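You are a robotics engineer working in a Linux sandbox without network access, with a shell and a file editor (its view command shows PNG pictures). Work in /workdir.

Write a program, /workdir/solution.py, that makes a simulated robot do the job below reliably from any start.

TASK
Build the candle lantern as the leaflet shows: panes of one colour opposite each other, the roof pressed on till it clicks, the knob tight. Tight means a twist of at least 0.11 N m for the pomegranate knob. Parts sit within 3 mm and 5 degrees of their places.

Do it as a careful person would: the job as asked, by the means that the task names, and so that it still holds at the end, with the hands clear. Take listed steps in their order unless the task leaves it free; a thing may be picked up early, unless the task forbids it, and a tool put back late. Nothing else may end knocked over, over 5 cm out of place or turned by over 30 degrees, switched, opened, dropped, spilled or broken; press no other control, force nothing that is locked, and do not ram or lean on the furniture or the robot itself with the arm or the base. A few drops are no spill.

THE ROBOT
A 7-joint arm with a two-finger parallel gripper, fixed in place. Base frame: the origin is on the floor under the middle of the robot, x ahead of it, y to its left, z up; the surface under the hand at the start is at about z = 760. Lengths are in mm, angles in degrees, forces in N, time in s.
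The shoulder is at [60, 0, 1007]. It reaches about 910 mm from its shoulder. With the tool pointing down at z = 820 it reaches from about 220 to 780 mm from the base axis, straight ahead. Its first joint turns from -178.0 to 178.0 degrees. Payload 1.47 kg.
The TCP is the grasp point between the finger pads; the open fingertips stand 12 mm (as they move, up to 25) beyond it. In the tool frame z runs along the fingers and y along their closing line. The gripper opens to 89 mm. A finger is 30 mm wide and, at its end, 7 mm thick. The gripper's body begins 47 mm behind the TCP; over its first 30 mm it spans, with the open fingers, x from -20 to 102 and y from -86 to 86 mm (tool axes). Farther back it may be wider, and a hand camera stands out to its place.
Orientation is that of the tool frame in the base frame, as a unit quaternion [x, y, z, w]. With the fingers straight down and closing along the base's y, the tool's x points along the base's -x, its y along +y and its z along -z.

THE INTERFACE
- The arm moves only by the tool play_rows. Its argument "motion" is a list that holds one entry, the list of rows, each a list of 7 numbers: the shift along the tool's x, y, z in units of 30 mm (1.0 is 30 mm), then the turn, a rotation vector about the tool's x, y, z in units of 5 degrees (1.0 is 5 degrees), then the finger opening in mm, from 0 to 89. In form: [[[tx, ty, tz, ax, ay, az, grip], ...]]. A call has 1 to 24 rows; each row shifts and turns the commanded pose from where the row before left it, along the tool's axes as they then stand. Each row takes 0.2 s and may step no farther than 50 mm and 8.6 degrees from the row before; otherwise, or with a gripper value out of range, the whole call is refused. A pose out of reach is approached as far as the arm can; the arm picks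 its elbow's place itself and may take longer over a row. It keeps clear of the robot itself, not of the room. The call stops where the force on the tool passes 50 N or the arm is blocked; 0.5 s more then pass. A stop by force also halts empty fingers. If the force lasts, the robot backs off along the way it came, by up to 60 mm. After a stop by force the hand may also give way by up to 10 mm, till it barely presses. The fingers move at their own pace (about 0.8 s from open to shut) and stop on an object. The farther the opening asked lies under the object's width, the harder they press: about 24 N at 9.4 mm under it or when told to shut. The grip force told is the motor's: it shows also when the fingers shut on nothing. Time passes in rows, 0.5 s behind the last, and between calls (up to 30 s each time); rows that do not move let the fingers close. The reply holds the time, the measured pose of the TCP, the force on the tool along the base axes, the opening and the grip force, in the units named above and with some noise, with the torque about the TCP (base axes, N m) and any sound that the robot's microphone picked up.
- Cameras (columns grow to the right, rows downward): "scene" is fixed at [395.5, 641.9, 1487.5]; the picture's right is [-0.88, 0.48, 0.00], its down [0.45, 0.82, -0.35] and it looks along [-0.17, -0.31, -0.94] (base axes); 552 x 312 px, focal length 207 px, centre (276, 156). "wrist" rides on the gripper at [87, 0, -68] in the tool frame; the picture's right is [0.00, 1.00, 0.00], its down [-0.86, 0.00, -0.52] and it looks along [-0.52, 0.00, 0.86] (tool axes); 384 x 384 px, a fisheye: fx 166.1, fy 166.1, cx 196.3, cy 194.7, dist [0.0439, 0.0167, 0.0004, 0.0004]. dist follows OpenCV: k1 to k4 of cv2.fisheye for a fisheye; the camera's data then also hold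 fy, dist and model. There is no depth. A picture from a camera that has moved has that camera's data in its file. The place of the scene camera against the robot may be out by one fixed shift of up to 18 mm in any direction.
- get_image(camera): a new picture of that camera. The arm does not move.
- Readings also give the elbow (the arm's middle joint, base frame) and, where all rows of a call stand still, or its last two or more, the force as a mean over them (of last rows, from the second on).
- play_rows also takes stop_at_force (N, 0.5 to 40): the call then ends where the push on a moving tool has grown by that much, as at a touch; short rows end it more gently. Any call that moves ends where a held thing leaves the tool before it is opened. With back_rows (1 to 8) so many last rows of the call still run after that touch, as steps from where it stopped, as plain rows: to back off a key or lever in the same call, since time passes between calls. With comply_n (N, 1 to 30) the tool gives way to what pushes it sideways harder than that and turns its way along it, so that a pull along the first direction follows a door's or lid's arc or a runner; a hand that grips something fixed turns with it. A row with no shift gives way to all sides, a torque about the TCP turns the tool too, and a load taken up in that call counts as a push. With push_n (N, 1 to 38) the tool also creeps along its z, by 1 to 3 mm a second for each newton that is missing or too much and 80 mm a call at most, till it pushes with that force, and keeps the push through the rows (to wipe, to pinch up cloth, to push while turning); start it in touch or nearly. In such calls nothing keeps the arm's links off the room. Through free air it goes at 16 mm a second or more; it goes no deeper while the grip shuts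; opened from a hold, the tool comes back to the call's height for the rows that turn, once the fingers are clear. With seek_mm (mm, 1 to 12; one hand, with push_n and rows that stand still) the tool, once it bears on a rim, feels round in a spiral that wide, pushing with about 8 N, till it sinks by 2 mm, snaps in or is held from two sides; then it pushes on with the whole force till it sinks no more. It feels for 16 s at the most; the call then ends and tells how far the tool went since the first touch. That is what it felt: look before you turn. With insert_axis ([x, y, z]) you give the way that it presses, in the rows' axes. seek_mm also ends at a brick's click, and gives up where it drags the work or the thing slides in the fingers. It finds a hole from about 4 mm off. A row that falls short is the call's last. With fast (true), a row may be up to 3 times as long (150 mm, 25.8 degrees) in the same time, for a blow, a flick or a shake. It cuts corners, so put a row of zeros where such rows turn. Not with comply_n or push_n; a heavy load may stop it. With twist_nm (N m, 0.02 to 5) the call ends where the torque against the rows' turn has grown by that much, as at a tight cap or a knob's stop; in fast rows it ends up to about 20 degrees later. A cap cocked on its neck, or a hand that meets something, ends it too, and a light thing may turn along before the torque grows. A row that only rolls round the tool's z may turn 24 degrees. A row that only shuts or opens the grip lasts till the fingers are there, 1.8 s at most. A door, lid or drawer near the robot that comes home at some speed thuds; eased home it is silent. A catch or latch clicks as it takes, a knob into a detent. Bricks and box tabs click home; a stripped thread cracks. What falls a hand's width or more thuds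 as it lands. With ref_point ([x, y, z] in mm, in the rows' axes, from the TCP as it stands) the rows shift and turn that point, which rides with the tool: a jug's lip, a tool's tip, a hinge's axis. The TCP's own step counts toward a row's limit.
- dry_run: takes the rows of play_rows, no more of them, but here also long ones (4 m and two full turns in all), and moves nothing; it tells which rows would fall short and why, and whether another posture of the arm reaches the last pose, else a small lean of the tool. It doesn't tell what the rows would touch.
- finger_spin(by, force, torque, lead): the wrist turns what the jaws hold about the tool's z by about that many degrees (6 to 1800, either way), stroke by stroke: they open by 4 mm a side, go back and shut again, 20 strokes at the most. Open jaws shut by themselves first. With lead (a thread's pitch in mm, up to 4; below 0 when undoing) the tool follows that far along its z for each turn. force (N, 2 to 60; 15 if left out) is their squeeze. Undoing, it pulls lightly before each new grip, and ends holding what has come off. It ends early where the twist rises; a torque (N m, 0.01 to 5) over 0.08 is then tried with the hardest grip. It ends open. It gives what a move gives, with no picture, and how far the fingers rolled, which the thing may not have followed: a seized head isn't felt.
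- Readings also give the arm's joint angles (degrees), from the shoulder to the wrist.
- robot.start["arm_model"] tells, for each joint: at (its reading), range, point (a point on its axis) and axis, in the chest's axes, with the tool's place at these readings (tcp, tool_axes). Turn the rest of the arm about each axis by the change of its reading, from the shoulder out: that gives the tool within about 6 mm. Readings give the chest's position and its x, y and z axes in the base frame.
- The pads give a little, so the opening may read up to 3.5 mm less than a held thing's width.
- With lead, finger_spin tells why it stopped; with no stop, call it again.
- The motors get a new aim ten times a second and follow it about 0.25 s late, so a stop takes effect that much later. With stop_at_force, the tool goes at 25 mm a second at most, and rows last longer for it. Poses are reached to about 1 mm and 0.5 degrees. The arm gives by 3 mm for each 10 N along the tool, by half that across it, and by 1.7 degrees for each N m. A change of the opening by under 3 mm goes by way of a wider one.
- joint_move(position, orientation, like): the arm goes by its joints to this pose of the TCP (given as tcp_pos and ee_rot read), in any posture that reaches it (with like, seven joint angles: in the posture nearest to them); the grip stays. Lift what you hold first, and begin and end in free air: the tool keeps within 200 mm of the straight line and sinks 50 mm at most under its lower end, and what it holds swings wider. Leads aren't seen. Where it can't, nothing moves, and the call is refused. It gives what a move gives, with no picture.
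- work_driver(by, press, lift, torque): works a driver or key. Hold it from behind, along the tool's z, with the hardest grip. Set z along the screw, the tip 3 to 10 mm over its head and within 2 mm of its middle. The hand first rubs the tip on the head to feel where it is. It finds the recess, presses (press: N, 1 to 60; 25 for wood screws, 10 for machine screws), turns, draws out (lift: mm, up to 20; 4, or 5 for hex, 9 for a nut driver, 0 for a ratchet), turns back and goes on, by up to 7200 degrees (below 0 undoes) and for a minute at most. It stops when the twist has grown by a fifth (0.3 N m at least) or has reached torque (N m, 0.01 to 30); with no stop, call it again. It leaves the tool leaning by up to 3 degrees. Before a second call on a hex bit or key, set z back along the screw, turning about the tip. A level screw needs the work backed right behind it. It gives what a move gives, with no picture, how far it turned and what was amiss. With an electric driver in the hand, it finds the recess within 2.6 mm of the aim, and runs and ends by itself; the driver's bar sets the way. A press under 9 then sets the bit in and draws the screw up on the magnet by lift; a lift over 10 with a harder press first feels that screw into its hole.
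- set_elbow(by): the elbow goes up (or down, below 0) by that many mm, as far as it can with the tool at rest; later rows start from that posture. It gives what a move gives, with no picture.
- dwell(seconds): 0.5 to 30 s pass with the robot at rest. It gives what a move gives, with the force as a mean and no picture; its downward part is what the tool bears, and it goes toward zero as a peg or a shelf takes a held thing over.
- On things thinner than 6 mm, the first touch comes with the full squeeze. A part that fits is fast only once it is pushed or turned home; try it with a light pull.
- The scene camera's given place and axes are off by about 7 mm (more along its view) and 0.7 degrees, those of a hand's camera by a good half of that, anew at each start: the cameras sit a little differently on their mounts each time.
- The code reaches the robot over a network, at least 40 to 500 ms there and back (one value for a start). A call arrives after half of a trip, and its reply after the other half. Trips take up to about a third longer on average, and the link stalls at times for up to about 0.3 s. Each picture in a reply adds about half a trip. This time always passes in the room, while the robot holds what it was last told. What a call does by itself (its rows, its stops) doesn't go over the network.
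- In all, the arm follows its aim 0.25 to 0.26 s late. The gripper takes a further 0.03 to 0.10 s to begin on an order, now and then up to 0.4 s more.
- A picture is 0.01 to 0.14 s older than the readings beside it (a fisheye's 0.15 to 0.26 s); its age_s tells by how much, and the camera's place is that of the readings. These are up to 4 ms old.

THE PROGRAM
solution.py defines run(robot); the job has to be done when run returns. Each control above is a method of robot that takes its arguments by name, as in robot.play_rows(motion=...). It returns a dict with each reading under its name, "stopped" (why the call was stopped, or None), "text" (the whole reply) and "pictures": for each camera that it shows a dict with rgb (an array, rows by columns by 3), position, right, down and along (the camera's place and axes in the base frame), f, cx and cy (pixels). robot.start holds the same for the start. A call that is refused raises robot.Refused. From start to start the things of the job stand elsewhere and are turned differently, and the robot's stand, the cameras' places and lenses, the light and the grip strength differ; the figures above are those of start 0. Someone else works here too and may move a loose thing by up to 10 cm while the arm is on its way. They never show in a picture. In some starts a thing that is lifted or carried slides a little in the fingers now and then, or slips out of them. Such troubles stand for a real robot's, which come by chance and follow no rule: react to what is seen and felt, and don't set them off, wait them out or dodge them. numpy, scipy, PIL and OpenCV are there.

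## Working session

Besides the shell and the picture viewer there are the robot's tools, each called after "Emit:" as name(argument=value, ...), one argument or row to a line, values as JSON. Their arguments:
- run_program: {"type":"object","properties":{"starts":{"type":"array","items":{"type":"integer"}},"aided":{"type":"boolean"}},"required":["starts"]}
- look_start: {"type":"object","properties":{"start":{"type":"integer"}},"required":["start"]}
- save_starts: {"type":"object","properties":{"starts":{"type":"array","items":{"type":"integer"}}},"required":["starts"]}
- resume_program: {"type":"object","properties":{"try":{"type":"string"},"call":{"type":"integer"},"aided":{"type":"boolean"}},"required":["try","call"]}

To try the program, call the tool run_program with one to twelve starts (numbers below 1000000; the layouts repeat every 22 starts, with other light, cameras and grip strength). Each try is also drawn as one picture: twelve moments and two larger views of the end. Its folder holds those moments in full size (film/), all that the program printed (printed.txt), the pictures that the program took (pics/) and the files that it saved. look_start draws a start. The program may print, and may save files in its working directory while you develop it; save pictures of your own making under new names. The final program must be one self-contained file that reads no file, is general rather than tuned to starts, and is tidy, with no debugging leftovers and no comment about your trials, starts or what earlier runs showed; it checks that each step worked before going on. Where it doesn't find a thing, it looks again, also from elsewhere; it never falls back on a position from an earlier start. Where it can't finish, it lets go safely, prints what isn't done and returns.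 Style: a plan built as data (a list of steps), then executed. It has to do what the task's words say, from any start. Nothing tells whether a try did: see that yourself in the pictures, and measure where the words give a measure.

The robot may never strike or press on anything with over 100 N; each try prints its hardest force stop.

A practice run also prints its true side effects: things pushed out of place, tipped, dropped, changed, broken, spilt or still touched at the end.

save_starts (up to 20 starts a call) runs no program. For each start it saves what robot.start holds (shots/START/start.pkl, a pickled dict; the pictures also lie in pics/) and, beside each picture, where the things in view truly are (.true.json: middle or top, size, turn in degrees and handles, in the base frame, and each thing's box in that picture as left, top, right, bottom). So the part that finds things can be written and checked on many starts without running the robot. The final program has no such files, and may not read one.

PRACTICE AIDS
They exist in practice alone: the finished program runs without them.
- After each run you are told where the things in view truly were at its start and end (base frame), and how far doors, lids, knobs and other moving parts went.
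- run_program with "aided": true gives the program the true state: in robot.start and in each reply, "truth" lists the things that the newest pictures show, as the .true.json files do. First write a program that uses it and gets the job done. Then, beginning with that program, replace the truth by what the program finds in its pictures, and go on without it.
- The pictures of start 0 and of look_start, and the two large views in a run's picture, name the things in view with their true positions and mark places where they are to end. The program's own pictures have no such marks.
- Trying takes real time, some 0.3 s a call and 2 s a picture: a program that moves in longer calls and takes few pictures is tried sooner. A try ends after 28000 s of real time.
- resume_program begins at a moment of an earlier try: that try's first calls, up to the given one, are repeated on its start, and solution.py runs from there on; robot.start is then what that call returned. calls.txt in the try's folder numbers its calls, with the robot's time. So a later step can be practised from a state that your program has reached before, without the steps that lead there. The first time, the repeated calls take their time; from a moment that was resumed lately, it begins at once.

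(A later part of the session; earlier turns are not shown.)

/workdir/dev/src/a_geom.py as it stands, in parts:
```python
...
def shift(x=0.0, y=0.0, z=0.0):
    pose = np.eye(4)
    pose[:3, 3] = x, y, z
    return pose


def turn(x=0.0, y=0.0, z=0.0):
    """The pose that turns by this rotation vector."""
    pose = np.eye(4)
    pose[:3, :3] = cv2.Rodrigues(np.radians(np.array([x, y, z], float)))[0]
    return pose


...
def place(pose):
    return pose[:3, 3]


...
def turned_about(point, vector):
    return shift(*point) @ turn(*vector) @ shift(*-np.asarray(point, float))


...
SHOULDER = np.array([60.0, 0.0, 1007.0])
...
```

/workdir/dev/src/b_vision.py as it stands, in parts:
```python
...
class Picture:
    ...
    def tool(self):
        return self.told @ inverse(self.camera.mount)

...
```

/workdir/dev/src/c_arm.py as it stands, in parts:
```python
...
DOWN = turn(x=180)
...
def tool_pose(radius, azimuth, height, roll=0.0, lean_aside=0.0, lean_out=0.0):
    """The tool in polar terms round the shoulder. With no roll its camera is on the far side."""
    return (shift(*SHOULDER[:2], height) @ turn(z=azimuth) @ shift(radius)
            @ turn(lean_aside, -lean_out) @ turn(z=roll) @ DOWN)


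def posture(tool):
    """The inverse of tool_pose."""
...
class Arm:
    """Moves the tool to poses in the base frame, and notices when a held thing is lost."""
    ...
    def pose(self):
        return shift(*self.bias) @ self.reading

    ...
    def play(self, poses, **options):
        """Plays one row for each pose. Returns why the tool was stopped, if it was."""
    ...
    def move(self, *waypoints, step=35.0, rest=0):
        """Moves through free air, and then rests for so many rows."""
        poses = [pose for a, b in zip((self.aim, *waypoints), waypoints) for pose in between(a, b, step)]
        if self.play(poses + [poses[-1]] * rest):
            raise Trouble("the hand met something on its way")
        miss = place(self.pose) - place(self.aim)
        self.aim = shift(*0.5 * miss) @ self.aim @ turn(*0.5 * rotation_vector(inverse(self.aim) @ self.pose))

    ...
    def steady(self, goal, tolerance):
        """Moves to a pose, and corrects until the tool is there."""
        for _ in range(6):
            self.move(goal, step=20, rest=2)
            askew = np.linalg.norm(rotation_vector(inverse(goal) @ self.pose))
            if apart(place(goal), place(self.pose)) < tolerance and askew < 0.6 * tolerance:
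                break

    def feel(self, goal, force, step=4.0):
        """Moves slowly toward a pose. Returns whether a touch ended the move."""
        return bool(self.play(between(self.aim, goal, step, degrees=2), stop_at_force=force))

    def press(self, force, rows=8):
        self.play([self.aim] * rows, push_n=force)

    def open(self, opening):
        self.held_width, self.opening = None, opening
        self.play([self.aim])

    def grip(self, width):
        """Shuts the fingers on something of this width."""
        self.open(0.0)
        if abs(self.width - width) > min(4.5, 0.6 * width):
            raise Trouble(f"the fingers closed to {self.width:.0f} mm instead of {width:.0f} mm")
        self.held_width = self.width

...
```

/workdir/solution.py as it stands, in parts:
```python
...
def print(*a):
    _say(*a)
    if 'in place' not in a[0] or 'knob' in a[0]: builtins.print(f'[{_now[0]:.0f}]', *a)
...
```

```bash
cd /workdir && cat dev/x_head.py; ls dev; awk '$2>590 && $2<660' runs/026_start2/calls.txt | tr '\n' ';'; for s in 13 15 18; do echo; echo == $s; grep -v -e '^elbow' -e '^chest' -e '^out of' -e REACH -e 'rack err' -e 'seat 0' runs/026_start$s/log.txt | cut -c1-200 | awk '/second green pane: in place/{f=1} f||/calib|way|stopped|met|NOT/'; done
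```

```text
import numpy as np
from scipy.spatial.transform import Rotation as Rot
def say(tag,d): print(tag, d['time_s'], d['tcp_pos'], d.get('mean force'), d['gripper_width'], d['grip_force'], d.get('heard'), (d.get('stopped') or '')[:20])
class X:
    def __init__(s,robot): s.r=robot; s.d=robot.start; s.g=0
    def truth(s):
        d=s.r.get_image(camera='wrist')
        t=d['truth']; t=t['things'] if isinstance(t,dict) else t
        print([(x['centre'],x['yaw'],x['tilt']) for x in t if 'knob' in x['name'] or x['name'] in('lantern roof',)])
    def mv(s,tag,v=(0,0,0),n=3,m=1,g=None,roll=0,**k):
        if g is not None: s.g=g
        R=Rot.from_quat(s.d['ee_rot']).as_matrix()
        s.d=s.r.play_rows(motion=[[[*(R.T@np.array(v)/30/m).tolist(),0,0,roll/m/5,s.g]]*m+[[0,0,0,0,0,0,s.g]]*n],**k); say(tag,s.d); return s.d
    def yaw(s):
        R=Rot.from_quat(s.d['ee_rot']).as_matrix(); return np.degrees(np.arctan2(R[1,0],R[0,0]))
build.sh
e1.py
e2.py
e3.py
e4.py
e5.py
e6.py
e7.py
g1.py
g2.py
mont.py
src
t1.py
t10.py
t11.py
t12.py
t2.py
t3.py
t4.py
t5.py
t6.py
t7.py
t8.py
t9.py
tools.py
vis0.py
wrap.py
x0.npy
x8.npy
x_head.py
xlib.py
343 593.1 s play_rows;344 594.2 s dwell;345 594.4 s get_image;346 600.0 s play_rows;347 600.8 s play_rows;348 602.2 s play_rows;349 603.4 s play_rows;350 604.7 s play_rows;351 606.6 s play_rows;352 608.0 s play_rows;353 613.4 s play_rows;354 615.0 s play_rows;355 620.4 s play_rows;356 621.6 s play_rows;357 622.8 s play_rows;358 624.0 s play_rows;359 625.2 s play_rows;360 626.4 s play_rows;361 627.6 s play_rows;362 628.9 s play_rows;363 631.1 s play_rows;364 632.7 s play_rows;365 633.9 s play_rows;366 635.3 s play_rows;367 638.1 s play_rows;368 639.3 s play_rows;369 640.5 s play_rows;370 641.8 s play_rows;371 643.0 s play_rows;372 644.4 s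 play_rows;373 649.8 s play_rows;374 651.0 s play_rows;375 656.4 s play_rows;376 657.6 s play_rows;377 658.9 s play_rows;
== 13
[70] calib 0.81 [297.6 295.1 819.1] y53.7 t0.1 (err [ 0.6 -0.9  0.1] y-36 t0) [3.2 2.3 1.8] [ 2.8  1.4 -0.2]
[692] second green pane: in place
[706]  #52 roof 0.81 [585.6  50.4 796.6] y128.1 t5.1 (err [ 0.6 -0.6 -2.4] y128 t5); []
[728]  #53 hold [-0.1 -0.  -1.6] [ 0.1  0.5 -0.1] true [ 0.3 -1.2 -2.1] 1
[739]    touch [ 0.4 -0.2  1. ] 3
[741]    heard snap [297.7, 296.4, 935.4]
[757]  #55 in place? True [297.7 294.8 902.5] y53.9 t0.1 (err [ 0.7 -1.2 -0.5] y144 t0)
[757] roof: in place
[767]  #57 knob 0.80 [443.9 273.4 775.6] y-133.3 t73.2 (err [-0.1 -0.6  0.6] y18 t73); []
[767]   way [474.9  35.9 793.2 106.1 -11.1 -11.8] [406.   13.8 797.4   1.3   1.4  65. ] [-16.5   0.   28.2] 30.0
[803]  #58 hold [ 1.8  0.  -0.3] [ 0. -0.  0.] true [ 0.4 -1.   0.9] 1
[816]    touch [-0.3  0.1  7.4] 2.5
[832]  #60 knob 0.81 [470.  101.1 789. ] y-1.8 t0.5 (err [-0.  -0.9 -0. ] y-153 t0); []
[855]  #61 hold [ 0.  -0.   0.1] [-0.   0.2 -0. ] true [ 1.3 -0.9 -0.5] 1
[866]    heard pop [297.4, 295.9, 965.7]
[866]    touch [ 1.  -0.1  7.7] 3
[873]    screw False 965.5 [297.9 294.1 964.9] -84
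[888]    heard snap [297.2, 295.7, 936.0]
[903]    heard pop [297.5, 295.8, 972.7]
[910]    screw False 970.4 [298.6 294.  969.8] -84
[925]    heard snap [297.6, 295.9, 935.1]
[951]    heard pop [297.7, 294.3, 969.5]
[951]    screw False 970.3 [298.7 293.5 969.3] -84
[964]    heard snap [297.3, 295.9, 935.9]
[976]    heard pop [297.0, 295.3, 969.0]
[983]    screw False 968.8 [298.3 294.4 968.2] -85
[993]    heard snap [297.4, 295.9, 935.6]
[1006]    heard pop [297.0, 295.5, 968.6]
[1013]    screw False 968.4 [298.1 294.7 967.7] -84
[1022]    heard snap [297.3, 295.7, 935.3]
[1041]    heard pop [297.3, 295.2, 968.1]
[1048]    screw False 967.9 [297.5 294.9 967. ] -85
[1064]    heard snap [297.6, 296.4, 936.0]
[1081]    heard pop [297.1, 295.4, 968.3]
[1088]    screw False 968.0 [297.8 294.6 967.5] -85
[1097]    heard snap [297.2, 295.7, 935.4]
[1109]    heard pop [296.9, 295.6, 967.3]
[1116]    screw False 967.1 [298.2 294.2 966.4] -84
[1131]    heard snap [297.4, 296.0, 935.8]
[1156]    heard pop [296.4, 295.8, 965.7]
[1156]    screw False 966.4 [297.4 295.  965.5] -85
[1170]    heard snap [297.5, 295.9, 936.2]
[1185]    heard pop [297.0, 295.6, 966.2]
[1191]    screw True 966.0 [298.5 294.8 965.4] -63
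[1200]    heard snap [297.7, 296.3, 935.7]
[1222]    screw True 965.8 [298.  295.5 965.8] 93
[1235]  #63 in place? True [298.  295.  949.5] y56.1 t0.4 (err [ 1.  -1.   0.5] y-118 t0)
[1235] knob: in place
[1237] cpu 157 real 2012

== 15
[67] calib 0.84 [276.  365.  819.2] y50.0 t0.0 (err [-1.   0.   0.2] y50 t0) [-0.5  0.4 -4.8] [-3.3  1.7  0. ]
[107]   no way
[107]   way [386.2  47.2 788.5 -87.6   9.8  -0.4] [465.   19.5 797.7  -0.   -0.   -9.8] [ 9.2  0.  28.4] 40.0
[168]   way [453.2  19.4 798.4   0.2   0.1  45.1] [475.   18.8 807.9 -36.5  26.7 -36.2] [ 9.5  0.  39.5] 40.0
[198]  #15 hold NOT SEEN
[614] second green pane: in place
[627]  #46 roof 0.81 [530.2 263.8 801.2] y64.0 t0.4 (err [-0.8  0.8 -0.8] y154 t0); []
[645]    stopped stopped in row 4: the held thing left the tool; the commanded pose is now the measured one [531.2, 264.0, 862.5] 0.1
[645] roof: the part slipped out of the fingers
[657]  #48 roof 0.82 [528.6 265.7 801.3] y-25.5 t0.2 (err [-1.4 -0.3 -0.7] y154 t0); []
[671]  #50 roof 0.81 [528.6 265.9 801.6] y-25.6 t0.4 (err [-1.4 -0.1 -0.4] y154 t0); []
[692]  #51 hold [ 0.   0.  -0.6] [-0.1 -0.1 -0.1] true [ 0.5  0.7 -0.6] 0
[702]    touch [-0.2 -0.2  1.2] 3
[704]    heard snap [276.3, 364.1, 936.5]
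[715]    elbow [27.4, -9.7, 30.3, 125.7, 5.5, 63.0, 55.3] -> [27.4, -9.7, 30.3, 125.7, 5.5, 63.0, 55.3] None
[721]  #53 in place? True [276.  365.3 902.5] y49.8 t0.3 (err [-1.   0.3 -0.5] y140 t0)
[721] roof: in place
[732]  #55 lantern True [-0.2 -0.9  0.1]
[732]  #55 knob 0.82 [400.2 389.4 779.3] y2.1 t0.0 (err [-0.8  0.4 -0.7] y95 t0); []
[732]   no way
[732]   way [520.5  48.8 792.6  -1.7   0.4 -15. ] [617.2  36.6 801.6   5.7  -1.5 -14.9] [ 3.4  0.  33.2] 30.0
[762]  #56 hold [ 0.7  0.  -0.8] [-0.   0.2  0. ] true [0.4 0.8 0. ] 0
[770]    touch [1.1 0.5 7. ] 2.5
[785]  #58 knob 0.80 [553.3 365.8 788.9] y1.2 t0.4 (err [-0.7 -0.2 -0.1] y90 t0); []
[812]  #59 hold [ 0.  -0.   1.6] [0.  0.1 0. ] true [0.1 0.8 1.6] 0
[812]  #59 lantern True [0.3 0.9 0. ]
[824]    heard pop [278.8, 364.4, 967.3]
[824]    touch [ 1.  -0.1  9.6] 3
[831]    screw False 966.0 [275.1 365.8 965.3] -92
[843]    heard snap [277.2, 365.2, 936.0]
[865]    heard pop [276.8, 365.2, 970.1]
[865]    screw False 970.9 [275.8 365.9 970.1] -91
[878]    heard snap [277.1, 364.9, 935.3]
[900]    screw False 969.8 [275.8 365.6 969.2] -91
[919]    heard pop [277.2, 364.4, 969.2]
[926]    screw False 969.2 [275.7 366.1 968.7] -90
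[934]    heard snap [276.7, 364.7, 935.9]
[959]    screw False 969.0 [275.7 365.6 968.2] -90
[979]    screw False 968.2 [275.6 365.8 967.5] -91
[1000]    screw False 967.3 [275.9 365.5 966.5] -90
[1013]    heard pop [277.0, 364.3, 967.4]
[1020]    screw False 967.3 [275.8 365.3 966.6] -90
[1029]    heard snap [277.3, 365.3, 935.0]
[1051]    screw False 966.3 [275.7 365.8 965.4] -90
[1076]    heard pop [277.7, 364.9, 965.4]
[1076]    screw True 966.2 [276.7 365.6 965.4] -68
[1086]    heard snap [277.1, 364.9, 936.1]
[1103]    screw True 966.0 [276.  365.6 966. ] 96
[1118]  #61 in place? True [276.3 365.2 949.8] y43.7 t1.7 (err [-0.7  0.2  0.8] y121 t0)
[1118] knob: in place
[1119]    elbow [23.7, -11.8, 32.9, 121.5, 7.0, 68.5, 54.0] -> [23.7, -11.8, 32.9, 121.5, 7.0, 68.5, 54.0] None
[1120] cpu 169 real 1856

== 18
[70] calib 0.88 [402.9 436.2 819.8] y53.6 t0.1 (err [-1.1 -0.8  0.8] y-37 t0) [ 0.4 -2.7  9.5] [0.9 3.3 0.8]
[111]   way [496.6  37.8 817.3 -76.2 -16.2   3.2] [554.6  51.8 827.6   1.7   0.   -0. ] [ 0.   0.  53.4] 40.0
[182]   way [496.8  37.4 805.6  47.9 -16.6   3.6] [554.8  51.8 815.5   1.9   0.1  -0. ] [ 0.  -0.  41.4] 40.0
[259]   way [498.6  37.8 817.2 -74.2 -15.9   3.1] [554.6  51.8 827.3   1.8   0.1  -0. ] [ 0.   0.  53.4] 40.0
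[325]   way [497.5  37.8 817.  -74.5 -16.3   3. ] [554.7  51.8 827.2   1.7   0.1  -0. ] [ 0.   0.  53.4] 40.0
[394]   way [498.1  37.7 817.3 -74.6 -16.9   3. ] [554.6  51.8 827.2   1.9   0.1  -0. ] [ 0.   0.  53.4] 40.0
[470]   way [498.7  37.3 805.8 105.9 -18.    3.5] [554.9  51.8 815.2   1.9   0.1  -0. ] [ 0.  -0.  41.4] 40.0
[542]   way [498.2  37.8 817.1 -76.8 -16.4   3. ] [554.9  51.8 827.2   1.9   0.1  -0. ] [ 0.   0.  53.4] 40.0
[890] second green pane: in place
[892]    elbow [89.2, 16.2, -30.6, 108.3, 9.5, 58.1, 90.6] -> [89.2, 16.2, -30.6, 108.3, 9.5, 58.1, 90.6] None
[902]    elbow [49.1, 21.8, -46.0, 107.4, 18.3, 58.3, 47.3] -> [38.6, 18.7, -33.8, 107.6, 12.2, 57.1, 51.5] None
[908]  #60 roof 0.86 [589.4  73.5 798.9] y-1.0 t5.1 (err [-0.6 -0.5 -1.1] y179 t5); []
[933]  #61 hold [ 0.   0.  -0.4] [-0.  -0.  -0.1] true [ 1.6  0.5 -0.2] 0
[950]    heard snap [403.6, 436.8, 936.2]
[967]  #63 in place? True [402.8 436.1 903.2] y53.9 t0.0 (err [-1.2 -0.9  0.2] y-126 t0)
[967] roof: in place
[978]  #65 knob 0.84 [321.9 344.2 780. ] y-0.0 t0.1 (err [-0.1 -0.8  0. ] y7 t0); []
[978]   no way
[978]   way [426.   52.6 792.    7.4   3.8  29.7] [547.5  18.3 802.3  -0.1  -0.1  30. ] [-6.6  0.  31.9] 30.0
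[1011]    elbow [153.2, -8.8, -94.2, 158.6, 36.7, -11.7, -41.3] -> [153.3, -8.9, -94.4, 158.6, 36.6, -11.8, -41.3] None
[1022]  #66 hold [ 0.5 -0.  -1.6] [-0. -0. -0.] true [ 0.5 -0.2  0.1] 0
[1032]    touch [1.  0.2 6.2] 2.5
[1049]  #68 knob 0.81 [587.2 173.9 789.2] y0.1 t0.8 (err [-0.8 -0.1  0.2] y-34 t0); []
[1074]  #69 hold [ 0.  -0.  -0.7] [-0.   0.1  0. ] true [0.5 0.  0.3] 1
[1088]    heard pop [403.2, 437.2, 965.4]
[1088]    touch [-0.   0.1  8.2] 3
[1095]    screw False 965.2 [402.5 436.  964.7] -96
[1110]    heard snap [403.6, 437.1, 937.4]
[1131]    screw False 970.6 [403.  435.7 970.1] -96
[1150]    screw False 969.9 [402.5 435.9 969.3] -97
[1168]    heard pop [403.6, 436.1, 971.2]
[1175]    screw False 970.9 [402.6 437.3 970.2] -97
[1184]    heard snap [403.1, 436.2, 935.8]
[1209]    screw False 969.2 [403.5 435.3 968.5] -97
[1228]    screw False 967.3 [403.2 435.7 966.7] -98
[1246]    heard pop [403.0, 436.5, 968.4]
[1253]    screw False 968.2 [402.9 436.8 967.5] -98
[1261]    heard snap [403.3, 436.7, 935.9]
[1284]    screw False 967.6 [403.4 435.5 967.2] -98
[1303]    screw False 966.6 [402.8 436.  966. ] -98
[1322]    screw True 964.7 [402.7 436.1 963.9] -80
[1340]    screw True 966.1 [402.8 436.3 965.9] 84
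[1344]    elbow [23.0, 18.5, 34.5, 90.2, -10.7, 74.8, -84.8] -> [23.0, 18.6, 34.4, 90.2, -10.7, 74.8, -84.8] None
[1350]    elbow [26.1, 17.6, 30.4, 91.1, -9.2, 73.9, -54.2] -> [26.1, 17.6, 30.4, 91.1, -9.2, 73.9, -54.2] None
[1357]  #71 in place? True [403.1 436.4 950.1] y55.1 t0.2 (err [-0.9 -0.6  1.1] y1 t0)
[1357] knob: in place
[1359] cpu 181 real 2210
```

```bash
cd /workdir && cat > dev/xb.sh <<'E'
#!/bin/bash
cd /workdir; cat dev/src/a_geom.py dev/src/c_arm.py dev/xa.py $1 > solution.py; python3 -c "import solution"
E
chmod +x dev/xb.sh
cat > dev/xa.py <<'E'
np.set_printoptions(precision=1, suppress=True, linewidth=200)
class R:
    def __init__(s, r): s.r=r; s.start=r.start; s.Refused=r.Refused; s.tag=''; s.quiet=False
    def __getattr__(s, n):
        def f(**k):
            d = getattr(s.r, n)(**k); s.d=d
            if n not in ('get_image','dry_run') and (not s.quiet or d.get('heard')):
                print(s.tag, d['tcp_pos'], f"r{-d['joint angles'][6]:.0f}", 'F', d.get('mean force') or d['force'], 'T', d['wrist_torque'], d['gripper_width'], d.get('heard') or '', (d.get('stopped') or '')[:25])
            return d
        return f
def truth(r):
    d=r.get_image(camera='wrist'); t=d['truth']; t=t['things'] if isinstance(t,dict) else t
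    print([(x['centre'],x['yaw'],x['tilt']) for x in t if 'knob' in x['name'] or x['name'] in('lantern roof',)])
E
cat > dev/x1.py <<'E'
def run(robot):
    r=R(robot); arm=Arm(r); arm.opening=0.0
    print(robot.start['tcp_pos'])
    def go(p,rest=4): arm.play([p]+[p]*rest)
    go(arm.aim)
    r.tag='down'
    go(shift(z=-4)@arm.aim)
    for i in range(14):
        go(shift(z=-0.6)@arm.aim)
        if r.d['mean force'][2]>3.5: break
    truth(r)
    axis=place(arm.pose)
    r.tag='turn'
    for i in range(8):
        ps=[turned_about(axis,(0,0,-a))@arm.aim for a in (8,16,24)]
        arm.play(ps+[ps[-1]]*4)
    truth(r)
E
dev/xb.sh dev/x1.py
```

```text
(no output)
```

Emit:
resume_program(
  try="026_start2",
  call=350,
  aided=true,
)

```text
start 2: the program ran to its end; ended at 640 s after 23 calls; force stops 0; side effects: lantern knob is still touched; picture: runs/027_start2/film.png
truly, at the start (base frame, mm): lantern frame middle [278.0, 380.0, 819.0], turned -178.0 degrees; lantern candle middle [425.0, 340.0, 786.0], turned 102.0 degrees; red glass pane middle [80.0, 545.0, 821.0], turned -46.0 degrees; green glass pane middle [122.0, 585.0, 821.0], turned -46.0 degrees; red glass pane middle [205.0, 666.0, 821.0], turned -46.0 degrees; green glass pane middle [164.0, 626.0, 821.0], turned -46.0 degrees; lantern roof middle [491.0, 197.0, 802.0], turned -49.0 degrees; pomegranate knob middle [322.0, 241.0, 780.0], turned -158.0 degrees; glass pane board middle [143.0, 606.0, 773.0], turned -46.0 degrees
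truly, at the end (base frame, mm): lantern frame middle [278.0, 380.0, 819.0], turned -178.0 degrees; green glass pane middle [276.0, 427.0, 826.0], turned -178.0 degrees; lantern roof middle [278.0, 380.0, 903.0], turned 2.0 degrees; pomegranate knob middle [279.0, 380.0, 955.0], turned 167.0 degrees; glass pane board middle [143.0, 606.0, 773.0], turned -46.0 degrees; lantern roof board middle [484.0, 216.0, 764.0], turned -45.0 degrees; lantern leaflet middle [643.0, 502.0, 893.0], turned -45.0 degrees
[278.1, 379.5, 981.2]
 [278.1, 379.5, 981.2] r97 F [-0.02, -0.12, -0.93] T [-0.01, 0.01, 0.0] 29.8  
down [278.8, 378.9, 977.7] r97 F [0.11, 0.02, -1.02] T [-0.05, 0.03, 0.02] 29.5  
down [278.7, 378.8, 976.3] r97 F [0.02, -0.01, -0.88] T [0.01, 0.0, 0.0] 29.5  
down [278.7, 378.8, 976.0] r97 F [0.23, -0.06, -0.85] T [-0.03, -0.02, -0.02] 29.5  
down [278.8, 378.9, 975.5] r97 F [-0.2, -0.13, -0.83] T [0.0, 0.01, -0.01] 29.5  
down [278.8, 378.9, 975.2] r97 F [-0.11, 0.07, -0.91] T [0.01, 0.01, -0.02] 29.5  
down [278.8, 379.0, 973.4] r97 F [-0.22, 0.31, -2.06] T [-0.02, -0.01, 0.02] 29.5 pop 
down [278.8, 379.2, 973.3] r97 F [-0.27, 0.38, -1.09] T [-0.02, 0.0, -0.01] 29.5  
down [278.8, 379.1, 973.3] r97 F [0.21, 0.72, -0.5] T [-0.04, -0.02, 0.01] 29.5  
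down [278.8, 379.1, 973.3] r97 F [-0.14, 0.62, -0.69] T [-0.01, -0.01, 0.03] 29.5  
down [278.8, 379.4, 973.1] r97 F [-0.18, 1.2, 1.86] T [-0.17, 0.02, -0.02] 29.5  
down [278.8, 379.4, 973.1] r97 F [-0.05, 1.82, 2.76] T [-0.1, 0.02, 0.0] 29.5  
down [278.8, 379.5, 973.0] r97 F [-0.26, 0.57, 4.53] T [-0.16, 0.05, 0.04] 29.5  
[([278.0, 380.0, 903.0], 2.0, 0), ([278.0, 380.0, 956.0], -1.0, 0)]
turn [278.7, 379.4, 972.9] r73 F [-2.12, -1.51, 5.9] T [-0.18, 0.22, 0.01] 29.5  
turn [278.5, 379.3, 972.9] r49 F [-0.69, -2.82, 4.5] T [-0.13, 0.19, 0.0] 29.5  
turn [278.4, 379.3, 972.8] r25 F [-2.38, -2.37, 5.95] T [-0.04, 0.1, 0.01] 29.5  
turn [278.3, 379.3, 972.7] r2 F [-3.55, -0.6, 5.07] T [0.01, 0.02, 0.0] 29.5  
turn [278.3, 379.4, 972.7] r-22 F [-4.78, 0.09, 3.65] T [0.0, 0.02, 0.03] 29.5  
turn [278.2, 379.6, 972.6] r-45 F [-4.57, -0.06, 3.79] T [0.0, -0.01, 0.04] 29.5  
turn [278.1, 379.6, 972.5] r-69 F [-3.13, 1.94, 3.0] T [-0.02, 0.07, 0.0] 29.5  
turn [278.2, 379.8, 972.4] r-93 F [-3.56, 2.24, 3.07] T [0.01, 0.03, 0.02] 29.5  
[([278.0, 380.0, 903.0], 2.0, 0), ([279.0, 380.0, 955.0], 167.0, 0)]
```

```bash
cd /workdir && cat > dev/x1.py <<'E'
def run(robot):
    r=R(robot); arm=Arm(r); arm.opening=0.0; arm.clicked=True
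    axis=np.array([278.0,379.7,0])
    def at(z,roll): 
        return tool_pose(*posture(shift(*axis[:2],z)@DOWN)[:3],roll)
    def regrip(tool,w):
        r.quiet=True
        level = shift(z=max(arm.pose[2, 3] - tool[2, 3], 0)) @ tool
        arm.move(level @ turn(z=(posture(tool)[3] - posture(arm.aim)[3]) / 2), level, tool, step=10)
        arm.steady(tool, 0.5); r.quiet=False
        r.tag=' grip'; arm.grip(w)
    def stroke(pre):
        r.tag=' pre'
        arm.play([shift(z=arm.pose[2,3]-pre-arm.aim[2,3])@arm.aim]*4)
        r.tag=' turn'
        ps=[shift(z=-a*1.1/360)@turned_about(axis,(0,0,-a))@arm.aim for a in range(8,193,8)]
        return arm.play(ps,twist_nm=0.18)
    r.tag='down'
    arm.feel(shift(z=-16)@arm.aim,3,step=4)
    for k in range(11):
        s=stroke(2.5)
        r.tag=' open'; arm.open(56)
        if not arm.clicked:
            t=min([shift(*axis[:2],936.5)@turn(z=2+a)@DOWN for a in (0,90,180,270)],key=lambda t:abs(posture(t)[3]))
            regrip(t,36); r.tag=' click'; arm.press(10); arm.press(2,5); arm.open(56); r.quiet=True; arm.move(shift(z=36)@arm.aim,step=10)
        regrip(at(964.8+max(6.7-(k+1)*.587,0),96),30)
    r.tag=' open'; arm.open(56)
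    truth(r)
E
dev/xb.sh dev/x1.py
```

```text
(no output)
```

Emit:
resume_program(
  try="026_start2",
  call=350,
  aided=true,
)

```text
start 2: the program ran to its end; ended at 944 s after 185 calls; force stops 0; side effects: none; picture: runs/028_start2/film.png
truly, at the start (base frame, mm): lantern frame middle [278.0, 380.0, 819.0], turned -178.0 degrees; lantern candle middle [425.0, 340.0, 786.0], turned 102.0 degrees; red glass pane middle [80.0, 545.0, 821.0], turned -46.0 degrees; green glass pane middle [122.0, 585.0, 821.0], turned -46.0 degrees; red glass pane middle [205.0, 666.0, 821.0], turned -46.0 degrees; green glass pane middle [164.0, 626.0, 821.0], turned -46.0 degrees; lantern roof middle [491.0, 197.0, 802.0], turned -49.0 degrees; pomegranate knob middle [322.0, 241.0, 780.0], turned -158.0 degrees; glass pane board middle [143.0, 606.0, 773.0], turned -46.0 degrees
truly, at the end (base frame, mm): lantern frame middle [278.0, 380.0, 819.0], turned -178.0 degrees; green glass pane middle [277.0, 426.0, 826.0], turned -178.0 degrees; lantern roof middle [278.0, 380.0, 903.0], turned 3.0 degrees; pomegranate knob middle [278.0, 380.0, 949.0], turned -100.0 degrees; glass pane board middle [143.0, 606.0, 773.0], turned -46.0 degrees; lantern roof board middle [484.0, 216.0, 764.0], turned -45.0 degrees; lantern leaflet middle [643.0, 502.0, 893.0], turned -45.0 degrees
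4, 3.41] T [-0.08, 0.07, 0.02] 29.6  
 turn [276.6, 380.4, 967.3] r-93 F [0.3, -1.6, 3.6] T [-0.01, 0.01, -0.02] 29.6  
 open [276.6, 380.4, 967.3] r-93 F [-0.18, -0.22, -0.16] T [0.02, -0.02, 0.0] 55.8  
 grip [277.7, 379.8, 966.6] r98 F [0.45, 0.8, 0.2] T [0.04, 0.0, -0.02] 29.7  
 pre [277.8, 379.8, 966.6] r98 F [-0.7, -0.51, 3.69] T [-0.05, 0.04, -0.05] 29.7  
 turn [277.3, 379.8, 965.7] r-92 F [-0.9, 2.8, 3.1] T [-0.02, 0.08, 0.04] 29.7 pop 
 open [278.1, 378.9, 964.6] r-92 F [-0.16, 0.49, 0.36] T [0.02, 0.01, 0.0] 55.3  
 grip [277.8, 380.0, 937.1] r34 F [0.05, -0.04, 0.19] T [-0.02, -0.02, -0.01] 35.9 snap 
 click [277.8, 380.0, 937.1] r34 F [-2.46, -4.01, 9.5] T [-0.06, 0.1, 0.03] 35.9  
 click [277.8, 380.0, 937.1] r34 F [-0.75, -1.36, 3.29] T [0.0, -0.01, -0.02] 35.9  
 click [277.5, 379.7, 936.6] r34 F [0.08, -0.15, 0.43] T [-0.03, -0.02, -0.02] 56.6  
 grip [278.2, 379.8, 966.3] r98 F [0.22, 0.16, 0.23] T [0.0, -0.01, 0.03] 29.6  
 pre [278.2, 379.8, 966.2] r98 F [0.63, 0.36, 4.94] T [-0.09, 0.09, -0.01] 29.6  
 turn [277.2, 380.2, 965.7] r-69 F [-1.0, -1.1, 0.6] T [-0.03, 0.02, -0.1] 29.6 pop stopped in row 22: the to
 open [278.4, 380.7, 965.6] r-70 F [-0.3, -0.16, 0.22] T [0.02, 0.01, 0.02] 55.4  
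 grip [277.8, 379.5, 936.2] r34 F [-0.11, -0.05, 0.05] T [-0.02, -0.04, 0.02] 36.0 snap 
 click [277.8, 379.6, 936.2] r34 F [-2.49, -4.27, 9.43] T [-0.09, 0.08, 0.04] 36.0  
 click [277.8, 379.5, 936.2] r34 F [-0.52, -0.98, 3.24] T [-0.05, 0.02, 0.0] 36.0  
 click [277.8, 379.5, 935.1] r34 F [-0.01, 0.22, 0.71] T [-0.04, 0.02, -0.01] 56.2  
 grip [278.3, 379.1, 965.5] r98 F [-0.09, 0.23, 0.13] T [-0.02, 0.0, 0.0] 30.0 pop 
 pre [278.3, 379.1, 965.5] r99 F [-1.92, 0.27, 5.18] T [-0.07, 0.07, -0.05] 30.0  
 turn [277.7, 379.6, 965.3] r93 F [-1.1, 1.0, 0.0] T [0.04, 0.0, -0.1] 30.0  stopped in row 3: the tor
 open [278.0, 379.4, 965.1] r93 F [-0.09, 0.28, -0.1] T [0.0, 0.02, -0.01] 55.7  
 grip [277.6, 380.1, 936.3] r34 F [0.07, -0.06, 0.29] T [0.03, -0.05, 0.34] 36.1 snap 
 click [277.6, 380.2, 936.3] r34 F [-3.25, -2.43, 9.55] T [-0.14, 0.12, 0.26] 36.1  
 click [277.6, 380.1, 936.3] r34 F [-1.61, 1.13, 3.2] T [-0.01, -0.06, 0.34] 36.1  
 click [277.8, 379.0, 935.7] r33 F [-0.18, 0.41, 0.76] T [0.03, 0.01, 0.0] 55.6  
 grip [277.9, 379.8, 965.6] r98 F [-0.16, 0.25, 0.06] T [-0.02, -0.01, -0.08] 29.3  
 open [277.9, 379.8, 965.6] r98 F [0.02, 0.17, 0.08] T [-0.01, 0.0, 0.0] 55.7  
[([278.0, 380.0, 903.0], 3.0, 0), ([278.0, 380.0, 949.0], -100.0, 0)]
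```

```bash
cd /workdir && cat runs/028_start2/printed.txt | cut -c1-150 | head -75
```

```text
down [277.9, 379.1, 973.1] r97 F [-0.2, -0.6, -1.9] T [-0.06, 0.01, -0.01] 29.8 pop stopped in row 4: the for
 pre [278.5, 379.9, 972.9] r97 F [-1.52, 1.55, 2.71] T [-0.17, 0.06, 0.02] 29.8  
 turn [278.2, 380.8, 972.2] r-94 F [-2.9, -2.4, 2.0] T [-0.11, 0.16, 0.05] 29.8  
 open [278.2, 380.8, 972.2] r-94 F [-0.15, 0.07, 0.05] T [0.05, 0.0, -0.03] 55.5  
 grip [277.5, 379.0, 936.4] r33 F [-0.33, -1.19, 0.33] T [-0.01, 0.01, -0.03] 36.2 snap 
 click [277.6, 379.0, 936.4] r33 F [-4.17, -6.35, 9.81] T [-0.09, 0.08, -0.01] 36.2  
 click [277.6, 379.0, 936.4] r33 F [-2.5, -3.45, 3.02] T [-0.02, -0.01, 0.0] 36.2  
 click [277.6, 379.0, 936.4] r33 F [0.09, -0.16, 0.01] T [0.01, -0.01, 0.03] 56.1  
 grip [278.2, 379.5, 969.8] r98 F [-0.35, -0.94, 0.49] T [-0.02, 0.01, 0.01] 29.6  
 pre [278.5, 380.3, 969.5] r97 F [-0.12, -2.64, 4.41] T [-0.08, 0.03, -0.01] 29.6 pop 
 turn [277.7, 380.5, 968.9] r-93 F [-1.4, 1.9, 1.4] T [-0.02, 0.03, 0.03] 29.6  
 open [278.1, 379.7, 967.9] r-93 F [-0.32, 0.18, 0.51] T [-0.04, 0.01, 0.02] 55.3  
 grip [277.7, 379.6, 937.5] r33 F [-1.1, -1.17, 0.55] T [0.04, 0.05, -0.01] 35.8 snap 
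 click [277.7, 379.6, 937.5] r33 F [-4.34, -5.64, 9.62] T [-0.12, 0.06, -0.01] 35.8  
 click [277.7, 379.6, 937.5] r33 F [-2.62, -2.86, 3.23] T [-0.01, 0.0, -0.02] 35.8  
 click [277.7, 379.6, 937.6] r33 F [-0.11, -0.03, -0.02] T [0.01, 0.0, 0.01] 56.5  
 grip [278.1, 379.8, 970.7] r98 F [0.24, 0.54, -0.15] T [0.01, 0.01, 0.0] 29.5  
 pre [278.1, 379.8, 970.7] r98 F [-0.86, -0.86, 3.82] T [-0.05, 0.02, -0.04] 29.5  
 turn [277.4, 380.0, 970.0] r-93 F [0.7, -1.0, 4.2] T [-0.05, 0.06, 0.0] 29.5  
 open [277.4, 380.0, 969.9] r-93 F [-0.27, -0.02, 0.08] T [-0.04, 0.02, -0.03] 55.4  
 grip [278.1, 379.6, 970.8] r98 F [-0.1, -0.31, 0.04] T [-0.01, 0.03, 0.01] 29.9  
 pre [278.1, 379.6, 970.8] r98 F [-0.79, -1.37, 3.69] T [-0.12, 0.0, 0.04] 29.9  
 turn [278.0, 379.8, 969.9] r-93 F [-0.3, 0.1, 2.9] T [-0.04, 0.0, 0.03] 29.9 pop 
 open [277.6, 379.6, 968.3] r-93 F [-0.07, -0.13, 0.45] T [-0.04, 0.02, 0.0] 55.5  
 grip [277.6, 380.0, 936.1] r34 F [0.05, 0.64, -0.14] T [0.0, 0.03, 0.02] 36.0 snap 
 click [277.6, 380.1, 936.1] r33 F [-2.6, -2.82, 9.46] T [-0.12, 0.1, 0.02] 36.0  
 click [277.6, 380.0, 936.1] r34 F [-0.81, -0.3, 2.92] T [0.01, -0.01, 0.0] 36.0  
 click [277.6, 379.9, 935.1] r33 F [0.06, -0.04, 0.06] T [0.03, -0.01, -0.01] 56.3  
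 grip [278.5, 379.1, 969.3] r98 F [0.0, 0.25, 0.32] T [-0.02, -0.01, 0.0] 29.5  
 pre [278.5, 379.2, 969.3] r98 F [-0.81, -1.84, 5.81] T [-0.08, 0.07, 0.0] 29.5  
 turn [277.7, 381.2, 968.4] r-92 F [-2.4, 2.1, 2.9] T [-0.06, 0.07, 0.01] 29.5 pop 
 open [277.7, 381.1, 968.4] r-93 F [-0.07, 0.25, 0.3] T [0.0, 0.01, -0.02] 55.7  
 grip [277.9, 379.3, 937.1] r34 F [-0.41, -0.42, 0.05] T [-0.07, 0.02, -0.01] 35.8 snap 
 click [277.9, 379.3, 937.1] r34 F [-2.77, -4.52, 9.64] T [-0.14, 0.17, -0.02] 35.8  
 click [277.9, 379.3, 937.1] r34 F [-0.86, -1.28, 3.1] T [0.01, 0.06, -0.01] 35.8  
 click [277.9, 379.3, 937.0] r34 F [-0.22, -0.19, 0.4] T [0.01, 0.04, 0.0] 56.5  
 grip [278.4, 379.4, 969.2] r98 F [0.29, -0.01, 0.04] T [0.0, -0.01, -0.01] 29.4  
 pre [278.4, 379.4, 969.2] r98 F [-0.51, -1.43, 3.52] T [-0.03, 0.02, -0.01] 29.4  
 turn [277.7, 380.7, 968.2] r-93 F [-1.7, 1.7, 2.2] T [-0.03, -0.01, 0.01] 29.4 pop 
 open [278.2, 379.6, 967.3] r-92 F [-0.08, 0.29, 0.13] T [0.03, -0.05, -0.01] 55.4  
 grip [277.7, 379.4, 936.8] r34 F [-1.07, -0.78, 0.48] T [-0.03, 0.03, -0.01] 36.0 snap 
 click [277.8, 379.4, 936.8] r34 F [-5.03, -5.81, 9.67] T [-0.06, 0.08, -0.02] 36.0  
 click [277.8, 379.4, 936.8] r34 F [-3.26, -2.96, 2.95] T [0.05, 0.02, -0.09] 36.0  
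 click [277.8, 379.4, 936.8] r34 F [-0.35, 0.22, -0.03] T [-0.03, -0.02, -0.02] 56.4  
 grip [277.8, 379.7, 968.0] r98 F [-0.55, -0.68, 0.32] T [-0.03, 0.02, 0.01] 29.7  
 pre [277.8, 379.7, 968.0] r98 F [-1.26, -2.32, 4.98] T [-0.11, 0.08, -0.01] 29.7  
 turn [278.0, 379.8, 967.1] r-93 F [0.3, 0.3, 3.0] T [-0.05, -0.01, 0.0] 29.7 pop 
 open [277.6, 379.9, 966.2] r-93 F [-0.26, 0.14, 0.32] T [-0.01, -0.01, -0.02] 55.5  
 grip [277.7, 379.8, 937.4] r33 F [-0.28, -0.39, 0.42] T [0.01, 0.01, -0.02] 36.0 snap 
 click [277.7, 379.8, 937.4] r33 F [-2.7, -3.83, 9.64] T [-0.12, 0.09, 0.0] 36.0  
 click [277.7, 379.8, 937.4] r33 F [-0.83, -1.34, 3.37] T [0.0, 0.03, -0.07] 36.0  
 click [277.7, 379.8, 937.3] r33 F [-0.58, -0.11, 0.38] T [0.01, 0.0, 0.01] 56.6  
 grip [278.8, 379.3, 968.2] r98 F [-0.11, -0.48, 0.17] T [0.03, -0.02, 0.0] 29.6  
 pre [278.8, 379.3, 968.2] r98 F [-1.06, -1.74, 3.41] T [-0.08, 0.07, 0.02] 29.6  
 turn [276.6, 380.4, 967.3] r-93 F [0.3, -1.6, 3.6] T [-0.01, 0.01, -0.02] 29.6  
 open [276.6, 380.4, 967.3] r-93 F [-0.18, -0.22, -0.16] T [0.02, -0.02, 0.0] 55.8  
 grip [277.7, 379.8, 966.6] r98 F [0.45, 0.8, 0.2] T [0.04, 0.0, -0.02] 29.7  
 pre [277.8, 379.8, 966.6] r98 F [-0.7, -0.51, 3.69] T [-0.05, 0.04, -0.05] 29.7  
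 turn [277.3, 379.8, 965.7] r-92 F [-0.9, 2.8, 3.1] T [-0.02, 0.08, 0.04] 29.7 pop 
 open [278.1, 378.9, 964.6] r-92 F [-0.16, 0.49, 0.36] T [0.02, 0.01, 0.0] 55.3  
 grip [277.8, 380.0, 937.1] r34 F [0.05, -0.04, 0.19] T [-0.02, -0.02, -0.01] 35.9 snap 
 click [277.8, 380.0, 937.1] r34 F [-2.46, -4.01, 9.5] T [-0.06, 0.1, 0.03] 35.9  
 click [277.8, 380.0, 937.1] r34 F [-0.75, -1.36, 3.29] T [0.0, -0.01, -0.02] 35.9  
 click [277.5, 379.7, 936.6] r34 F [0.08, -0.15, 0.43] T [-0.03, -0.02, -0.02] 56.6  
 grip [278.2, 379.8, 966.3] r98 F [0.22, 0.16, 0.23] T [0.0, -0.01, 0.03] 29.6  
 pre [278.2, 379.8, 966.2] r98 F [0.63, 0.36, 4.94] T [-0.09, 0.09, -0.01] 29.6  
 turn [277.2, 380.2, 965.7] r-69 F [-1.0, -1.1, 0.6] T [-0.03, 0.02, -0.1] 29.6 pop stopped in row 22: the to
 open [278.4, 380.7, 965.6] r-70 F [-0.3, -0.16, 0.22] T [0.02, 0.01, 0.02] 55.4  
 grip [277.8, 379.5, 936.2] r34 F [-0.11, -0.05, 0.05] T [-0.02, -0.04, 0.02] 36.0 snap 
 click [277.8, 379.6, 936.2] r34 F [-2.49, -4.27, 9.43] T [-0.09, 0.08, 0.04] 36.0  
 click [277.8, 379.5, 936.2] r34 F [-0.52, -0.98, 3.24] T [-0.05, 0.02, 0.0] 36.0  
 click [277.8, 379.5, 935.1] r34 F [-0.01, 0.22, 0.71] T [-0.04, 0.02, -0.01] 56.2  
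 grip [278.3, 379.1, 965.5] r98 F [-0.09, 0.23, 0.13] T [-0.02, 0.0, 0.0] 30.0 pop 
 pre [278.3, 379.1, 965.5] r99 F [-1.92, 0.27, 5.18] T [-0.07, 0.07, -0.05] 30.0  
 turn [277.7, 379.6, 965.3] r93 F [-1.1, 1.0, 0.0] T [0.04, 0.0, -0.1] 30.0  stopped in row 3: the tor
```

```bash
cd /workdir && python3 - <<'E'
s=open('dev/x1.py').read()
s=s.replace("""        arm.play([shift(z=arm.pose[2,3]-pre-arm.aim[2,3])@arm.aim]*4)
""","""        out=(axis-SHOULDER)*(1,1,0); out/=np.linalg.norm(out)
        arm.play([shift(z=-pre*k/4)@shift(*-out*pre*k/4*S[0])@arm.aim for k in (1,2,3,4,4,4,4)])
        for _ in range(2):
            f=np.array(r.d['mean force'])*(1,1,0)
            arm.play([shift(*f/3)@arm.aim]*4)
""").replace("def run(robot):","S=[0.2]\ndef run(robot):").replace("stroke(2.5)","stroke(7 if k else 3)")
open('dev/x1.py','w').write(s)
E
dev/xb.sh dev/x1.py
```

```text
(no output)
```

Emit:
resume_program(
  try="026_start2",
  call=350,
  aided=true,
)

```text
start 2: the program ran to its end; ended at 1009 s after 220 calls; force stops 0; side effects: none; picture: runs/029_start2/film.png
truly, at the start (base frame, mm): lantern frame middle [278.0, 380.0, 819.0], turned -178.0 degrees; lantern candle middle [425.0, 340.0, 786.0], turned 102.0 degrees; red glass pane middle [80.0, 545.0, 821.0], turned -46.0 degrees; green glass pane middle [122.0, 585.0, 821.0], turned -46.0 degrees; red glass pane middle [205.0, 666.0, 821.0], turned -46.0 degrees; green glass pane middle [164.0, 626.0, 821.0], turned -46.0 degrees; lantern roof middle [491.0, 197.0, 802.0], turned -49.0 degrees; pomegranate knob middle [322.0, 241.0, 780.0], turned -158.0 degrees; glass pane board middle [143.0, 606.0, 773.0], turned -46.0 degrees
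truly, at the end (base frame, mm): lantern frame middle [278.0, 380.0, 819.0], turned -178.0 degrees; green glass pane middle [277.0, 427.0, 826.0], turned -178.0 degrees; lantern roof middle [278.0, 380.0, 903.0], turned 2.0 degrees; pomegranate knob middle [278.0, 380.0, 949.0], turned -103.0 degrees; glass pane board middle [143.0, 606.0, 773.0], turned -46.0 degrees; lantern roof board middle [484.0, 216.0, 764.0], turned -45.0 degrees; lantern leaflet middle [643.0, 502.0, 893.0], turned -45.0 degrees
 T [-0.16, 0.11, 0.01] 29.4  
 turn [277.2, 380.5, 965.6] r-93 F [-2.1, 0.5, 9.5] T [-0.12, 0.12, 0.0] 29.4 pop 
 open [277.0, 380.3, 965.5] r-93 F [-0.14, -0.35, 0.45] T [-0.01, 0.0, 0.01] 55.5  
 grip [277.9, 379.5, 936.3] r34 F [-0.41, 0.09, 0.12] T [-0.01, -0.02, -0.02] 36.1 snap 
 click [277.9, 379.5, 936.3] r34 F [-2.76, -4.14, 9.27] T [-0.12, 0.1, -0.04] 36.1  
 click [277.9, 379.5, 936.3] r34 F [-0.61, -1.01, 3.22] T [0.03, 0.03, -0.05] 36.1  
 click [277.9, 379.5, 936.3] r34 F [0.02, 0.16, 0.23] T [-0.02, -0.03, 0.01] 56.4  
 grip [277.9, 379.7, 966.5] r98 F [-0.11, 0.37, 0.03] T [-0.03, -0.03, 0.0] 29.5 pop 
 pre [277.9, 379.7, 966.5] r98 F [-1.73, -1.3, 11.05] T [-0.24, 0.16, -0.04] 29.5  
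 pre [277.9, 379.7, 966.5] r98 F [-1.67, -1.01, 11.57] T [-0.19, 0.15, 0.01] 29.5  
 pre [277.8, 379.7, 966.5] r98 F [0.01, 0.84, 10.65] T [-0.18, 0.1, -0.03] 29.5  
 turn [277.8, 380.8, 965.8] r-70 F [-0.7, -1.6, 0.8] T [0.0, 0.07, -0.19] 29.5  stopped in row 22: the to
 open [278.0, 382.1, 965.6] r-70 F [-0.24, -0.15, 0.17] T [0.01, -0.03, -0.02] 55.7  
 grip [277.6, 379.8, 936.3] r34 F [-0.17, -0.01, 0.28] T [-0.04, -0.01, -0.02] 35.8 snap 
 click [277.6, 379.9, 936.3] r34 F [-2.63, -3.95, 9.62] T [-0.15, 0.1, -0.05] 35.8  
 click [277.6, 379.8, 936.3] r34 F [-0.81, -1.0, 3.31] T [0.0, 0.02, 0.03] 35.8  
 click [277.6, 379.9, 936.3] r34 F [-0.18, -0.01, 0.29] T [0.01, -0.01, 0.02] 56.3  
 grip [278.1, 379.5, 965.5] r98 F [0.3, 0.61, -0.1] T [0.02, 0.0, 0.01] 29.5 pop 
 pre [278.1, 379.6, 965.4] r98 F [-0.79, -2.2, 12.05] T [-0.16, 0.17, -0.03] 29.5  
 pre [278.1, 379.5, 965.4] r98 F [-1.33, -1.0, 11.78] T [-0.17, 0.14, -0.08] 29.5  
 pre [278.0, 379.5, 965.4] r98 F [0.46, 1.1, 10.67] T [-0.17, 0.11, 0.0] 29.5  
 turn [277.9, 379.7, 965.3] r95 F [-0.3, 0.5, 0.7] T [0.05, -0.04, -0.13] 29.5  stopped in row 2: the tor
 open [277.9, 379.7, 965.3] r95 F [-0.13, 0.38, 0.2] T [0.03, -0.04, 0.0] 55.7  
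 grip [278.0, 380.2, 936.7] r34 F [-0.36, -0.04, 0.39] T [0.05, -0.05, 0.06] 36.0 snap 
 click [278.0, 380.2, 936.7] r34 F [-3.11, -3.76, 9.76] T [-0.1, 0.07, 0.07] 36.0  
 click [278.0, 380.2, 936.7] r34 F [-0.96, -0.91, 3.14] T [0.0, -0.08, 0.08] 36.0  
 click [277.8, 379.8, 935.6] r34 F [0.02, -0.02, 0.14] T [0.04, 0.02, 0.02] 56.3  
 grip [277.7, 380.0, 964.0] r98 F [0.39, 0.55, -0.2] T [0.01, 0.01, -0.01] 29.7 pop 
 open [277.7, 380.0, 964.0] r98 F [0.04, 0.05, 0.01] T [0.03, 0.0, 0.0] 55.6  
[([278.0, 380.0, 903.0], 2.0, 0), ([278.0, 380.0, 949.0], -103.0, 0)]
```

```bash
cd /workdir; cat runs/029_start2/printed.txt | cut -c1-150 | grep -v click | head -50
```

```text
down [277.9, 379.1, 973.1] r97 F [-0.2, -0.6, -1.9] T [-0.06, 0.01, -0.01] 29.8 pop stopped in row 4: the for
 pre [278.7, 379.7, 972.8] r97 F [-2.4, 0.11, 4.99] T [-0.23, 0.07, -0.01] 29.8  
 pre [278.7, 379.7, 972.8] r97 F [0.16, 0.34, 4.13] T [-0.22, 0.07, 0.04] 29.8  
 pre [278.7, 379.7, 972.8] r97 F [-0.03, 0.57, 4.7] T [-0.21, 0.1, 0.01] 29.8  
 turn [278.1, 380.7, 972.1] r-94 F [-6.1, -2.2, 5.1] T [-0.16, 0.29, 0.03] 29.8  
 open [278.1, 380.7, 972.1] r-94 F [-0.31, -0.09, 0.23] T [0.02, -0.01, -0.02] 55.6  
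 grip [277.7, 379.3, 936.9] r33 F [-1.2, -1.38, 1.37] T [0.0, -0.05, -0.01] 35.9 snap 
 grip [277.5, 380.3, 970.6] r97 F [-0.32, -0.56, 0.18] T [0.0, 0.01, -0.01] 29.7 pop 
 pre [277.5, 380.4, 970.6] r97 F [-1.69, -1.08, 11.38] T [-0.25, 0.16, 0.01] 29.7  
 pre [277.5, 380.4, 970.6] r97 F [-2.09, -1.51, 11.09] T [-0.18, 0.14, -0.01] 29.7  
 pre [277.5, 380.4, 970.6] r97 F [0.24, 0.36, 10.6] T [-0.2, 0.13, -0.02] 29.7  
 turn [278.5, 380.4, 969.7] r-93 F [-5.9, -5.7, 12.0] T [-0.16, 0.17, 0.06] 29.7  
 open [278.8, 380.7, 969.8] r-93 F [-0.11, 0.09, 0.06] T [0.02, -0.01, -0.01] 55.5  
 grip [277.7, 379.4, 936.6] r34 F [-0.34, -0.48, 0.23] T [-0.01, 0.0, -0.03] 36.1 snap 
 grip [277.5, 379.9, 970.3] r98 F [0.3, 0.56, -0.02] T [0.04, 0.03, -0.03] 29.5  
 pre [277.5, 379.9, 970.3] r98 F [-3.44, -2.21, 12.45] T [-0.17, 0.13, -0.01] 29.5  
 pre [277.5, 379.9, 970.3] r98 F [-1.7, -0.49, 11.45] T [-0.21, 0.13, 0.02] 29.5  
 pre [277.5, 379.9, 970.3] r98 F [0.02, 1.07, 11.02] T [-0.2, 0.11, 0.01] 29.5  
 turn [279.6, 380.7, 969.5] r-93 F [-9.0, -5.6, 12.8] T [-0.26, 0.3, 0.02] 29.5 pop 
 open [279.1, 380.2, 969.5] r-93 F [-0.06, -0.26, -0.07] T [-0.02, 0.01, -0.04] 55.7  
 grip [277.5, 379.5, 936.5] r33 F [-1.12, -1.41, 0.61] T [-0.02, -0.02, -0.04] 36.0 snap 
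 grip [277.9, 379.9, 969.2] r98 F [-0.19, -0.6, 0.32] T [-0.03, 0.03, 0.02] 29.6  
 pre [277.9, 379.8, 969.2] r98 F [-1.83, -1.86, 11.44] T [-0.19, 0.18, -0.04] 29.6  
 pre [277.8, 379.8, 969.2] r98 F [-1.1, -0.98, 9.73] T [-0.15, 0.06, 0.02] 29.6  
 pre [277.8, 379.8, 969.2] r98 F [-1.4, -0.74, 9.5] T [-0.19, 0.12, -0.04] 29.6  
 turn [278.0, 381.1, 968.3] r-93 F [-7.5, -5.7, 10.8] T [-0.1, 0.07, 0.0] 29.6 pop 
 open [277.9, 381.0, 968.3] r-93 F [-0.16, 0.16, -0.1] T [0.0, 0.0, 0.01] 55.8  
 grip [277.9, 378.7, 936.7] r34 F [-0.23, -1.21, 0.66] T [0.0, 0.04, 0.02] 35.8 snap 
 grip [277.9, 380.0, 969.3] r98 F [0.18, 0.27, 0.11] T [0.01, 0.04, 0.03] 29.3  
 pre [277.9, 380.1, 969.2] r98 F [-1.36, -3.39, 11.64] T [-0.18, 0.12, 0.02] 29.3  
 pre [277.8, 380.0, 969.2] r98 F [0.02, 0.51, 10.77] T [-0.16, 0.12, -0.01] 29.3  
 pre [277.9, 380.0, 969.2] r98 F [-1.8, 0.36, 11.06] T [-0.19, 0.14, -0.04] 29.3  
 turn [278.4, 381.1, 968.1] r-93 F [-7.1, -6.0, 14.0] T [-0.06, 0.12, 0.04] 29.3 pop 
 open [279.0, 381.4, 968.2] r-93 F [0.19, 0.05, 0.0] T [0.01, 0.02, -0.01] 55.3  
 grip [277.5, 379.5, 937.9] r34 F [-0.91, -1.05, 0.86] T [-0.01, -0.04, -0.04] 36.1 snap 
 grip [277.9, 379.8, 968.8] r98 F [0.05, 0.44, -0.13] T [-0.02, -0.02, -0.01] 29.7  
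 pre [277.9, 379.8, 968.8] r98 F [-1.71, -0.76, 11.55] T [-0.19, 0.16, -0.02] 29.7  
 pre [277.9, 379.8, 968.8] r98 F [-1.7, -0.72, 11.86] T [-0.19, 0.15, -0.01] 29.7  
 pre [277.9, 379.8, 968.8] r98 F [1.11, -0.85, 10.93] T [-0.24, 0.15, 0.02] 29.7  
 turn [278.5, 381.2, 967.9] r-93 F [-7.0, -4.7, 10.6] T [-0.06, 0.08, 0.02] 29.7 pop 
 open [279.0, 381.5, 968.0] r-93 F [-0.12, -0.06, 0.08] T [0.03, 0.0, -0.03] 55.4  
 grip [278.5, 379.3, 936.5] r34 F [-0.29, 0.03, 0.01] T [0.01, -0.01, -0.02] 36.1  
 grip [278.4, 379.5, 966.9] r98 F [0.24, 0.34, -0.23] T [-0.02, 0.04, 0.01] 29.5 pop 
 pre [278.4, 379.5, 966.9] r98 F [-0.62, -2.36, 10.01] T [-0.2, 0.1, 0.0] 29.5  
 pre [278.4, 379.4, 966.9] r98 F [-1.72, -1.14, 11.66] T [-0.19, 0.17, 0.01] 29.5  
 pre [278.4, 379.4, 966.9] r98 F [0.02, 0.82, 10.49] T [-0.19, 0.13, 0.0] 29.5  
 turn [278.0, 382.0, 966.0] r-93 F [-7.6, -5.5, 10.4] T [-0.07, 0.13, -0.01] 29.5  
 open [278.6, 382.1, 966.0] r-93 F [-0.39, -0.41, 0.01] T [-0.03, 0.0, -0.01] 55.7  
 grip [278.0, 379.2, 937.0] r33 F [-1.3, -1.46, 0.53] T [0.03, -0.01, -0.04] 36.0 snap 
 grip [277.8, 380.2, 966.5] r98 F [0.23, 0.56, -0.05] T [-0.02, 0.04, 0.0] 29.8  
```

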